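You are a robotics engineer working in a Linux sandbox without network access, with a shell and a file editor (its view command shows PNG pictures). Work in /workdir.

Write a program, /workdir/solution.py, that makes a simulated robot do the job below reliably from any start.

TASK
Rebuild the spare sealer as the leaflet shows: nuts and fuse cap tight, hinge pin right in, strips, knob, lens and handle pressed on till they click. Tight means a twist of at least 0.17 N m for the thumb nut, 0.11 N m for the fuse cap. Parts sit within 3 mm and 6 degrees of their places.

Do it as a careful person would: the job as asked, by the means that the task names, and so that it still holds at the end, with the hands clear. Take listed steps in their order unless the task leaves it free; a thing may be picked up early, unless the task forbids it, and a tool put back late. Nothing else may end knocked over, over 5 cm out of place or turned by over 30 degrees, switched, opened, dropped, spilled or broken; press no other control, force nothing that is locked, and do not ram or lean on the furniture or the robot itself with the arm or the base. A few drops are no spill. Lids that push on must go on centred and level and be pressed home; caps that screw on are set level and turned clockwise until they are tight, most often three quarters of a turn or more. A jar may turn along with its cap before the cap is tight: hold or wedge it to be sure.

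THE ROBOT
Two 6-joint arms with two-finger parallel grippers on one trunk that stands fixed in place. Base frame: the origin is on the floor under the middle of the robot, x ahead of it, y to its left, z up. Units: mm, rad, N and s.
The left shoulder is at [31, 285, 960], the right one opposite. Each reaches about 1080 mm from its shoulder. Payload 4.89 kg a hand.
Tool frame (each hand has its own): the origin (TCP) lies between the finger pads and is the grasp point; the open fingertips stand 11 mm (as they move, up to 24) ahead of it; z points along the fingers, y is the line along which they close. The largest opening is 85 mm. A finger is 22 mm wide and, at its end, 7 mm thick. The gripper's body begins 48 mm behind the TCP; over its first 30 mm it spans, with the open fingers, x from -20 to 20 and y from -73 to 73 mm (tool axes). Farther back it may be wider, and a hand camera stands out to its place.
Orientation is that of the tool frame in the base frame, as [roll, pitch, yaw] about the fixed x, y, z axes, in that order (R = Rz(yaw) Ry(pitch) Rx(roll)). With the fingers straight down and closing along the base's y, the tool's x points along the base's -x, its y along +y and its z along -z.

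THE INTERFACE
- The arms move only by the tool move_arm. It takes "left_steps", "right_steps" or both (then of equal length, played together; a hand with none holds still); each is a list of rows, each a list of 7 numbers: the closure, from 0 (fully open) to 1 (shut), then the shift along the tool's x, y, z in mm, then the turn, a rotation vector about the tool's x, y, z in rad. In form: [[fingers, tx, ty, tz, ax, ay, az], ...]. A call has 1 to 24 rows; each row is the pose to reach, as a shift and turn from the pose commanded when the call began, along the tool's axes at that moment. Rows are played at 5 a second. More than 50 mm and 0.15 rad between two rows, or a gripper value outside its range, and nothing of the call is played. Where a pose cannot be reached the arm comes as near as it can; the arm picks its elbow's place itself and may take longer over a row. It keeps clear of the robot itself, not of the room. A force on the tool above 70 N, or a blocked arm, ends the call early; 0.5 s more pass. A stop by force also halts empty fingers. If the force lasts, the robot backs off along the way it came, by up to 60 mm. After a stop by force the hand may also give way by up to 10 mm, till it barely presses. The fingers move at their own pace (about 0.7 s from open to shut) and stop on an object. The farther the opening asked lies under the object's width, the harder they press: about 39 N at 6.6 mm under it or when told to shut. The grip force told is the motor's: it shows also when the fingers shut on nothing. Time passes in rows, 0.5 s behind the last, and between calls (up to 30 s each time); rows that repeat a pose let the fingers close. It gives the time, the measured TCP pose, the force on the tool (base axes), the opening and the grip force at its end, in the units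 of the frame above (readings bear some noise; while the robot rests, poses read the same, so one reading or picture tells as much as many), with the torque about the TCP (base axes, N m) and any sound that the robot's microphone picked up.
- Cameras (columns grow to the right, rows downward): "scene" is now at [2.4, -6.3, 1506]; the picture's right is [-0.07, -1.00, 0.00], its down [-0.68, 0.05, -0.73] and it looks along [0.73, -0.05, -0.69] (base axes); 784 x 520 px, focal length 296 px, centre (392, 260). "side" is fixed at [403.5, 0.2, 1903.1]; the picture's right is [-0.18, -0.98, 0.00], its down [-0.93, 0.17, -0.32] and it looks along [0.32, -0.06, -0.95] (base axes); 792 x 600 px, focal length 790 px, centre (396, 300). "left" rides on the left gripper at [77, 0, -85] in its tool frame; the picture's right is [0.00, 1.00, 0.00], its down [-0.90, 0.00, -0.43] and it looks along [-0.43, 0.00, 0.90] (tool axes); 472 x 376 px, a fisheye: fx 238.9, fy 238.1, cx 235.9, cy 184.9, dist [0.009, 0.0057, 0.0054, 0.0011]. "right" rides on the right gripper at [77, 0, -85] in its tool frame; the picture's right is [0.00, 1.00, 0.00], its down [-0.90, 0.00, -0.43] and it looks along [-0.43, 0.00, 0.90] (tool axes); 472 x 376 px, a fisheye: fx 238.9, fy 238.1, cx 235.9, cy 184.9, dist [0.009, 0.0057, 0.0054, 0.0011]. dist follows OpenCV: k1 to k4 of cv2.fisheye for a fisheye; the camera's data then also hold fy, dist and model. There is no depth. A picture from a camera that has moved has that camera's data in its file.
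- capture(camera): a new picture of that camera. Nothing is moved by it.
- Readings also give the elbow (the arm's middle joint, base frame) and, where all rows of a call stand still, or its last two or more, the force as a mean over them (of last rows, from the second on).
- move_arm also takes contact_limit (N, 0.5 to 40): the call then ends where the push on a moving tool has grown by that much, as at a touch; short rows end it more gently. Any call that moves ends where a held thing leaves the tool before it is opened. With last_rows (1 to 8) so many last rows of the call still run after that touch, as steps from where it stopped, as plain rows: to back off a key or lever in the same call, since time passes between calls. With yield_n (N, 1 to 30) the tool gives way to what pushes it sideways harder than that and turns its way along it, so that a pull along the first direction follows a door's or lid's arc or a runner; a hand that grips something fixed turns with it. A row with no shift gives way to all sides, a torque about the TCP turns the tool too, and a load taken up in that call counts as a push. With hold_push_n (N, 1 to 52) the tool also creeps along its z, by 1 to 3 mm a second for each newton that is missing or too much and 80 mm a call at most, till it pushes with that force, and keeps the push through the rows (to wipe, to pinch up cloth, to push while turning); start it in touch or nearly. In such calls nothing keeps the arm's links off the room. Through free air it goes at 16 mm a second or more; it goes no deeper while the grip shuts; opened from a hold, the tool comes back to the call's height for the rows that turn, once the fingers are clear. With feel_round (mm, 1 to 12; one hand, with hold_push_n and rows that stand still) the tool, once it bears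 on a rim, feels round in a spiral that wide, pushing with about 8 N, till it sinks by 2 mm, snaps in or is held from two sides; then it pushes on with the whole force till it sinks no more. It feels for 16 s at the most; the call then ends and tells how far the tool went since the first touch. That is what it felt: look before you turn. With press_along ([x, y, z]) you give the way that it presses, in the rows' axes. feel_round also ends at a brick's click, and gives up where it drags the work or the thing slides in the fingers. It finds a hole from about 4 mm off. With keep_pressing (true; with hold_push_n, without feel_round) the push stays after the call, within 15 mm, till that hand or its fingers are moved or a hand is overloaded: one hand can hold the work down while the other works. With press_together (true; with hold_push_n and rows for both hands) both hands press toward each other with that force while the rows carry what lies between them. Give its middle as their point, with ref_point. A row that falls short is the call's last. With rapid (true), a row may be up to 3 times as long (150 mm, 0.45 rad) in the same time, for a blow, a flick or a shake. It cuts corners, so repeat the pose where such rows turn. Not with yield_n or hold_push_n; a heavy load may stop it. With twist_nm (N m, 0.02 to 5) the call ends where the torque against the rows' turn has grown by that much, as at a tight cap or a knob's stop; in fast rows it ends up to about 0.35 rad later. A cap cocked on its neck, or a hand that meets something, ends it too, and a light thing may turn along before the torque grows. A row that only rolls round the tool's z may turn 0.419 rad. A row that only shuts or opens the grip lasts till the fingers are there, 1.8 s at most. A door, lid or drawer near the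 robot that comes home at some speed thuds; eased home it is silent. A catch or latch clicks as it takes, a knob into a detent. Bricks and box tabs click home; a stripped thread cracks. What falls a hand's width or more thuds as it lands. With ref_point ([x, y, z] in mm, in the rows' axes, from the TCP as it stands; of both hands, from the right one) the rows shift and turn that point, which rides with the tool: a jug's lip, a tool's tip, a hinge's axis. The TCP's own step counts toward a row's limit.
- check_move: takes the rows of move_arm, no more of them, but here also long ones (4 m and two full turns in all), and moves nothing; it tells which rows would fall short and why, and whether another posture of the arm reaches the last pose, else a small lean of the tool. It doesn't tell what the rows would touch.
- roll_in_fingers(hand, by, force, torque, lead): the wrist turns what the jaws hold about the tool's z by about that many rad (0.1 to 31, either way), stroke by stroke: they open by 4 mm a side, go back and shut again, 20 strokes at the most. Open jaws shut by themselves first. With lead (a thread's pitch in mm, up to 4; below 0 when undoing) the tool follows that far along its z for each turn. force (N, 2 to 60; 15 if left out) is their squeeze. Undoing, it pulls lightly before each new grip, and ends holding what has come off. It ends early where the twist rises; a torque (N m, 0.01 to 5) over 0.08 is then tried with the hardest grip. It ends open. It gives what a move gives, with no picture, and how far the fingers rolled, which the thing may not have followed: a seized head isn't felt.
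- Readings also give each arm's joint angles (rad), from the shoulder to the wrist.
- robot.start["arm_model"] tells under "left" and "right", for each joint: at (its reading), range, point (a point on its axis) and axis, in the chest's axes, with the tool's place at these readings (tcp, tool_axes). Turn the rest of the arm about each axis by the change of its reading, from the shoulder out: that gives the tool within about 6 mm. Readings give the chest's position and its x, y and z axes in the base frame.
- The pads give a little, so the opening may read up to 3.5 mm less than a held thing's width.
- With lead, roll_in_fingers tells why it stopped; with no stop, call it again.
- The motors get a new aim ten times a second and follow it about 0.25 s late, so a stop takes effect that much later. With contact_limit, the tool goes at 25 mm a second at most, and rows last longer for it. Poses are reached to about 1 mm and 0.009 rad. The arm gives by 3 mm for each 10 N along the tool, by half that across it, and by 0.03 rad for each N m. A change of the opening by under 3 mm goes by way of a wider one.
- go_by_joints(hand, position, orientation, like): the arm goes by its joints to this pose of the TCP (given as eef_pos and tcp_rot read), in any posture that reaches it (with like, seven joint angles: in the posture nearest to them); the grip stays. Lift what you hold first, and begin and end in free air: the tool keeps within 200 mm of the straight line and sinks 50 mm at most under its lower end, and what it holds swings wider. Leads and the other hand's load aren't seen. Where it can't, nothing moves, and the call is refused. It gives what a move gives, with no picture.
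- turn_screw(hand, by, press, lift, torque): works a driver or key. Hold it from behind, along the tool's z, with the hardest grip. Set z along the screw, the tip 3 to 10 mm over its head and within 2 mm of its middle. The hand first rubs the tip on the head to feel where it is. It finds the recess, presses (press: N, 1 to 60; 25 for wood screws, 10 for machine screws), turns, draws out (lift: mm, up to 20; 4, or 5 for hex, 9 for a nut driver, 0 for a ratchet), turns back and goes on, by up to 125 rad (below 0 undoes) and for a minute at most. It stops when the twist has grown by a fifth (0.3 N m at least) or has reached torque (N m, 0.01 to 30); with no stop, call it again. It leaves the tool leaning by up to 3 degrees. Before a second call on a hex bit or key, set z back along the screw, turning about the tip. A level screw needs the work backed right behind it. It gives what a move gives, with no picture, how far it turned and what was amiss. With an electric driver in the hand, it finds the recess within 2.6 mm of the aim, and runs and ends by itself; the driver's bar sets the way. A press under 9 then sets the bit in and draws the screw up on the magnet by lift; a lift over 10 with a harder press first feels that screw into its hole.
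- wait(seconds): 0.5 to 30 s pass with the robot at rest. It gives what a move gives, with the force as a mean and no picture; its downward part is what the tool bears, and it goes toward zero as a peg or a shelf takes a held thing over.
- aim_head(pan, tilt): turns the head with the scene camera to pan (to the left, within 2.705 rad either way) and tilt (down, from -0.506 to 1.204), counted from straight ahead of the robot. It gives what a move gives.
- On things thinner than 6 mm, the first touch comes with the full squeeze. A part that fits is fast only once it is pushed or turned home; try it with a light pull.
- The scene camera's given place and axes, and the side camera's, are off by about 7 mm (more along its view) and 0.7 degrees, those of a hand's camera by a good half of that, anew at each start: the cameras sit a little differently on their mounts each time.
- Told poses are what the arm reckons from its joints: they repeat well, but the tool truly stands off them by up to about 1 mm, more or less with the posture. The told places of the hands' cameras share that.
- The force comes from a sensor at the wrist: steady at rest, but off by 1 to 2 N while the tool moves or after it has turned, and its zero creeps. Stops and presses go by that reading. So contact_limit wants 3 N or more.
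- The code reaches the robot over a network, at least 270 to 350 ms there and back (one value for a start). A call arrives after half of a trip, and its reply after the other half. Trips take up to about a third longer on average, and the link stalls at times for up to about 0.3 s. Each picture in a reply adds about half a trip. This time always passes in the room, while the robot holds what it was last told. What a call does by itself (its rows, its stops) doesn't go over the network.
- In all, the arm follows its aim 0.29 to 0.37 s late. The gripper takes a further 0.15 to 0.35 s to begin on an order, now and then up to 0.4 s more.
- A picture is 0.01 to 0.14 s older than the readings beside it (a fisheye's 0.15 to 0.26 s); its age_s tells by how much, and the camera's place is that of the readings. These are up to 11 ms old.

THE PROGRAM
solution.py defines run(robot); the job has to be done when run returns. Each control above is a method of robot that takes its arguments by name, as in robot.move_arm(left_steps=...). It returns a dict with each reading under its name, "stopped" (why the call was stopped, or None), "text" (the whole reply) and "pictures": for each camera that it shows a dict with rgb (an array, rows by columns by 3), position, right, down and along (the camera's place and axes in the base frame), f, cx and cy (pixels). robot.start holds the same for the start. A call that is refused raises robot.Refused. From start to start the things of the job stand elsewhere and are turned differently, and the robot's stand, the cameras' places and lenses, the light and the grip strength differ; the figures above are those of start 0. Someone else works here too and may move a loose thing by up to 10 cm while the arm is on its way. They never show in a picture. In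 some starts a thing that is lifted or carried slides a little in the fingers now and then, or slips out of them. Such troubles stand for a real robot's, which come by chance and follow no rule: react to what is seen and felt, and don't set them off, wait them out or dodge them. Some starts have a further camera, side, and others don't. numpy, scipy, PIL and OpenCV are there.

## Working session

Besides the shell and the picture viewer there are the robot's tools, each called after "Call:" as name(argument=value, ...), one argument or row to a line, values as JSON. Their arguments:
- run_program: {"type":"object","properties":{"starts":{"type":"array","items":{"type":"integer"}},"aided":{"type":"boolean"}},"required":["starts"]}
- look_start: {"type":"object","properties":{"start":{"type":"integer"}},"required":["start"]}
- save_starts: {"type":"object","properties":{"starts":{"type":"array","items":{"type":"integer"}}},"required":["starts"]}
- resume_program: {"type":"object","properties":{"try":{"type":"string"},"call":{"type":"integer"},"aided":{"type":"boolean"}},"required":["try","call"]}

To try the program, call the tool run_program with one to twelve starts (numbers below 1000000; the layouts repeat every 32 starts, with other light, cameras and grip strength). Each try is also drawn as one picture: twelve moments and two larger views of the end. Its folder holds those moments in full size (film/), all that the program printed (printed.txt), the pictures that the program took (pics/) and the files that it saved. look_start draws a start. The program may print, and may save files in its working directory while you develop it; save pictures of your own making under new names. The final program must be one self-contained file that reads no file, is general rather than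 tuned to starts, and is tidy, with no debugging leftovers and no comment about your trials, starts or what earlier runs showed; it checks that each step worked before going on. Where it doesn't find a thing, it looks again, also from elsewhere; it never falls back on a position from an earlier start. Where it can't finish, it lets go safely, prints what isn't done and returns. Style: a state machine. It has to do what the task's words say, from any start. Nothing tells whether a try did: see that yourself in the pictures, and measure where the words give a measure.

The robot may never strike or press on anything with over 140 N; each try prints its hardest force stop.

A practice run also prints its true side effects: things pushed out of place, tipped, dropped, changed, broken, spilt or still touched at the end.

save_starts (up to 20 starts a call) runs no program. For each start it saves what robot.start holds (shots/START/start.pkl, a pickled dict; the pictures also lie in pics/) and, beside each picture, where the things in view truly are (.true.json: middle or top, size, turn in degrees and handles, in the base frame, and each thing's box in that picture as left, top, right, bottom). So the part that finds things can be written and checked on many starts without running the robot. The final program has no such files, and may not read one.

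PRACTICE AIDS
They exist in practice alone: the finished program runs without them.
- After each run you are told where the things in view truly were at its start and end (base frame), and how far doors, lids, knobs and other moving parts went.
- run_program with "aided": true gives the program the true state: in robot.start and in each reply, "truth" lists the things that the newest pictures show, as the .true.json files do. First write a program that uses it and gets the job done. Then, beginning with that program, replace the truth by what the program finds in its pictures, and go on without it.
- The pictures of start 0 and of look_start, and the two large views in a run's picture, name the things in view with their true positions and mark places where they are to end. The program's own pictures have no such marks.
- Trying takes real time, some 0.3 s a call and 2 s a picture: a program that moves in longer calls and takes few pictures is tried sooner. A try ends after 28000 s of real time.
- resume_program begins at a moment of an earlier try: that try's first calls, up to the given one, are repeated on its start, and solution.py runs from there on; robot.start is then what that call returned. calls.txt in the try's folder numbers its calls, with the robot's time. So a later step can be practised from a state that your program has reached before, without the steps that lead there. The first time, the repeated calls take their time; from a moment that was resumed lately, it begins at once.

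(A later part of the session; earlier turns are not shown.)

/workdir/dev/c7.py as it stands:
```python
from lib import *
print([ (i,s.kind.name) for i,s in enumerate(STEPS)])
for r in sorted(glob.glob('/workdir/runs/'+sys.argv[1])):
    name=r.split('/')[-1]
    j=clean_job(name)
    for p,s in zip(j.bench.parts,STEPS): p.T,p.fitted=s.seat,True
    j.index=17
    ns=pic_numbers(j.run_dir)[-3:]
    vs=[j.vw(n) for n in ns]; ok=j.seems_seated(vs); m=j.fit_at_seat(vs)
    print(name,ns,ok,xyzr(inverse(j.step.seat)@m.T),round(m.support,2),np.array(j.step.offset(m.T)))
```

View /workdir/v/a.png

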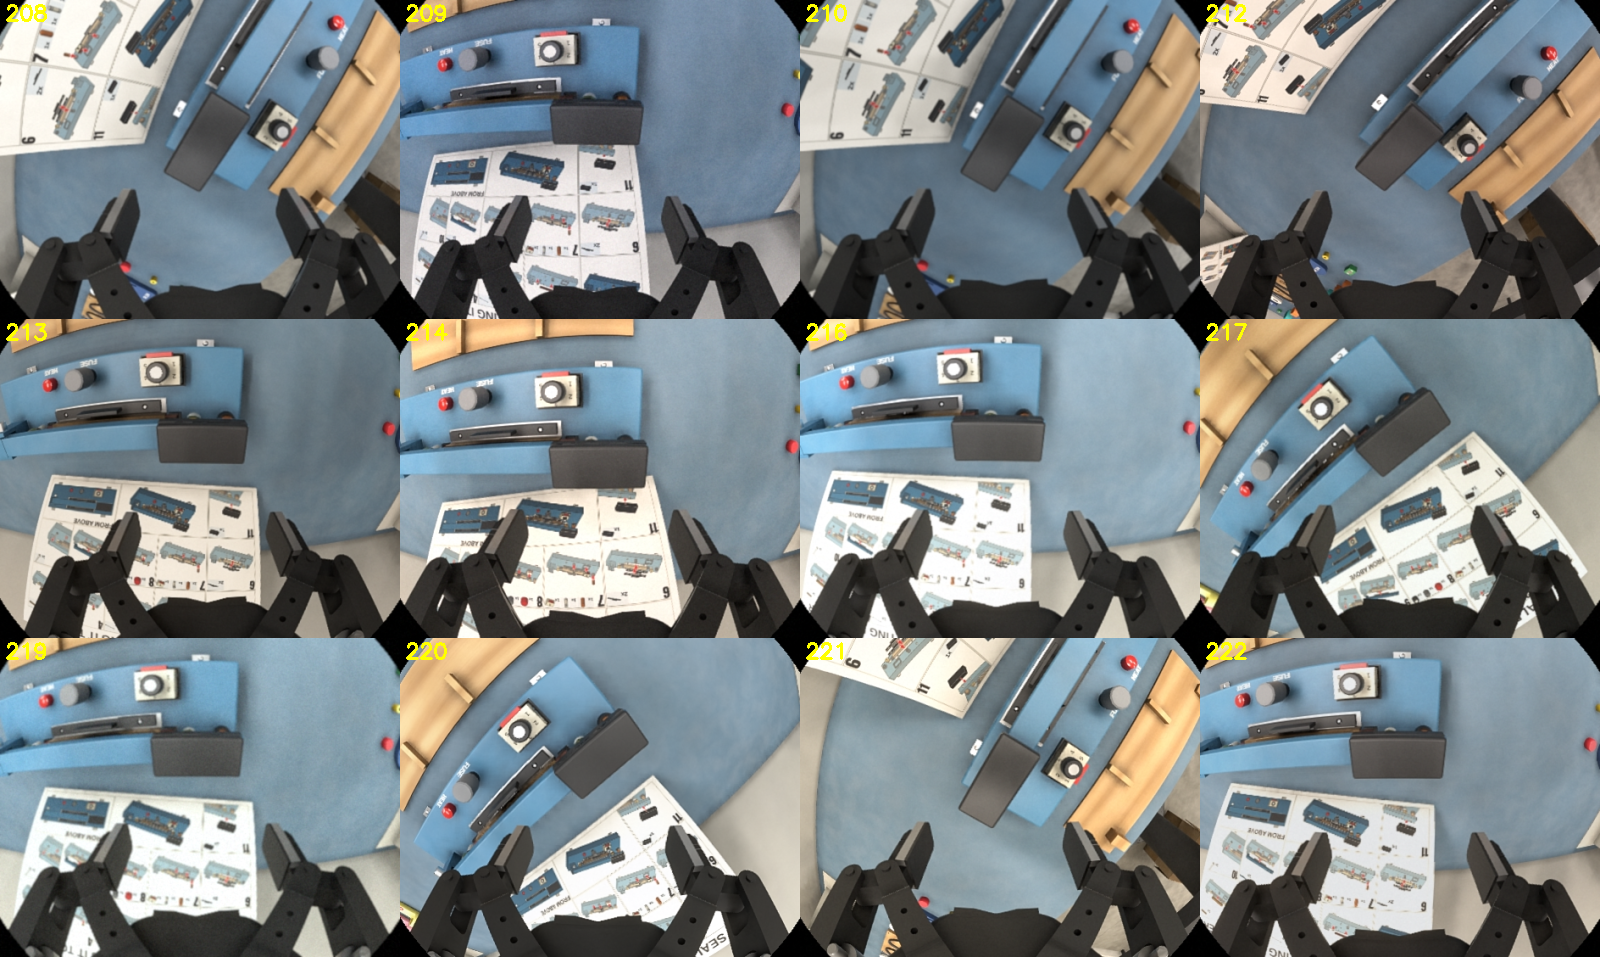

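View /workdir/v/b.png

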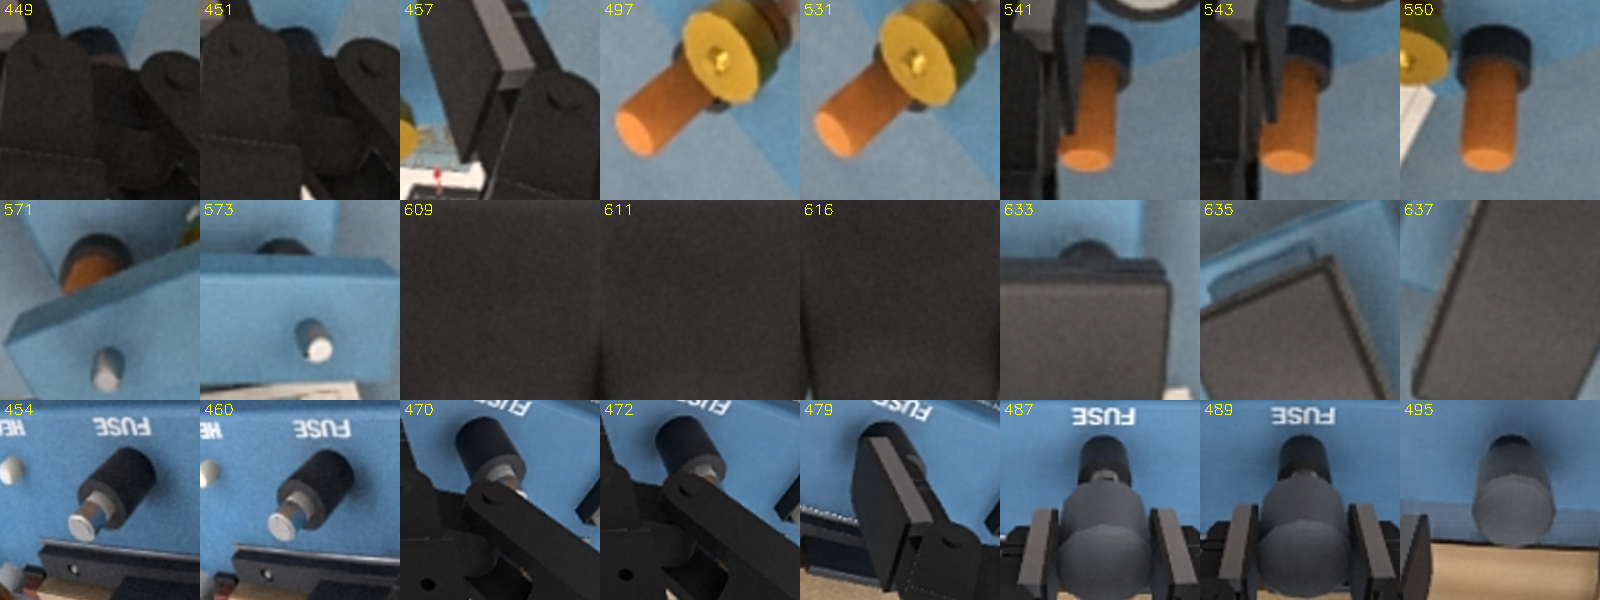

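```bash
cd /workdir/dev; python3 c7.py '033_start20*' | tail -2; cd ..; cmp solution.py runs/033_start222/solution.py && echo "solution.py is the tested file"; grep -n -E 'open\(|pickle|imwrite|imread|truth|TODO|debug|start [0-9]' solution.py; grep -n -E '^(import|from) ' solution.py; grep -c 'left the tool' runs/033*/printed.txt | grep -v ':0'; grep -l 'rebuilt' runs/033*/printed.txt | wc -l
```

```text
033_start208 [788, 790, 792] True [ 1.39 -0.09 -1.17 -0.27  0.59 -0.67] 0.76 [1.58 1.6 ]
033_start209 [624, 626, 628] True [ 0.36  0.4  -0.46 -0.17  0.33 -0.15] 0.69 [0.68 0.7 ]
solution.py is the tested file
8:from copy import copy
9:from dataclasses import dataclass
10:from enum import Enum, auto
11:from functools import cached_property, lru_cache
12:from itertools import product
14:import cv2
15:import numpy as np
16:from scipy.spatial.transform import Rotation
runs/033_start210/printed.txt:1
runs/033_start212/printed.txt:3
runs/033_start220/printed.txt:2
12
```

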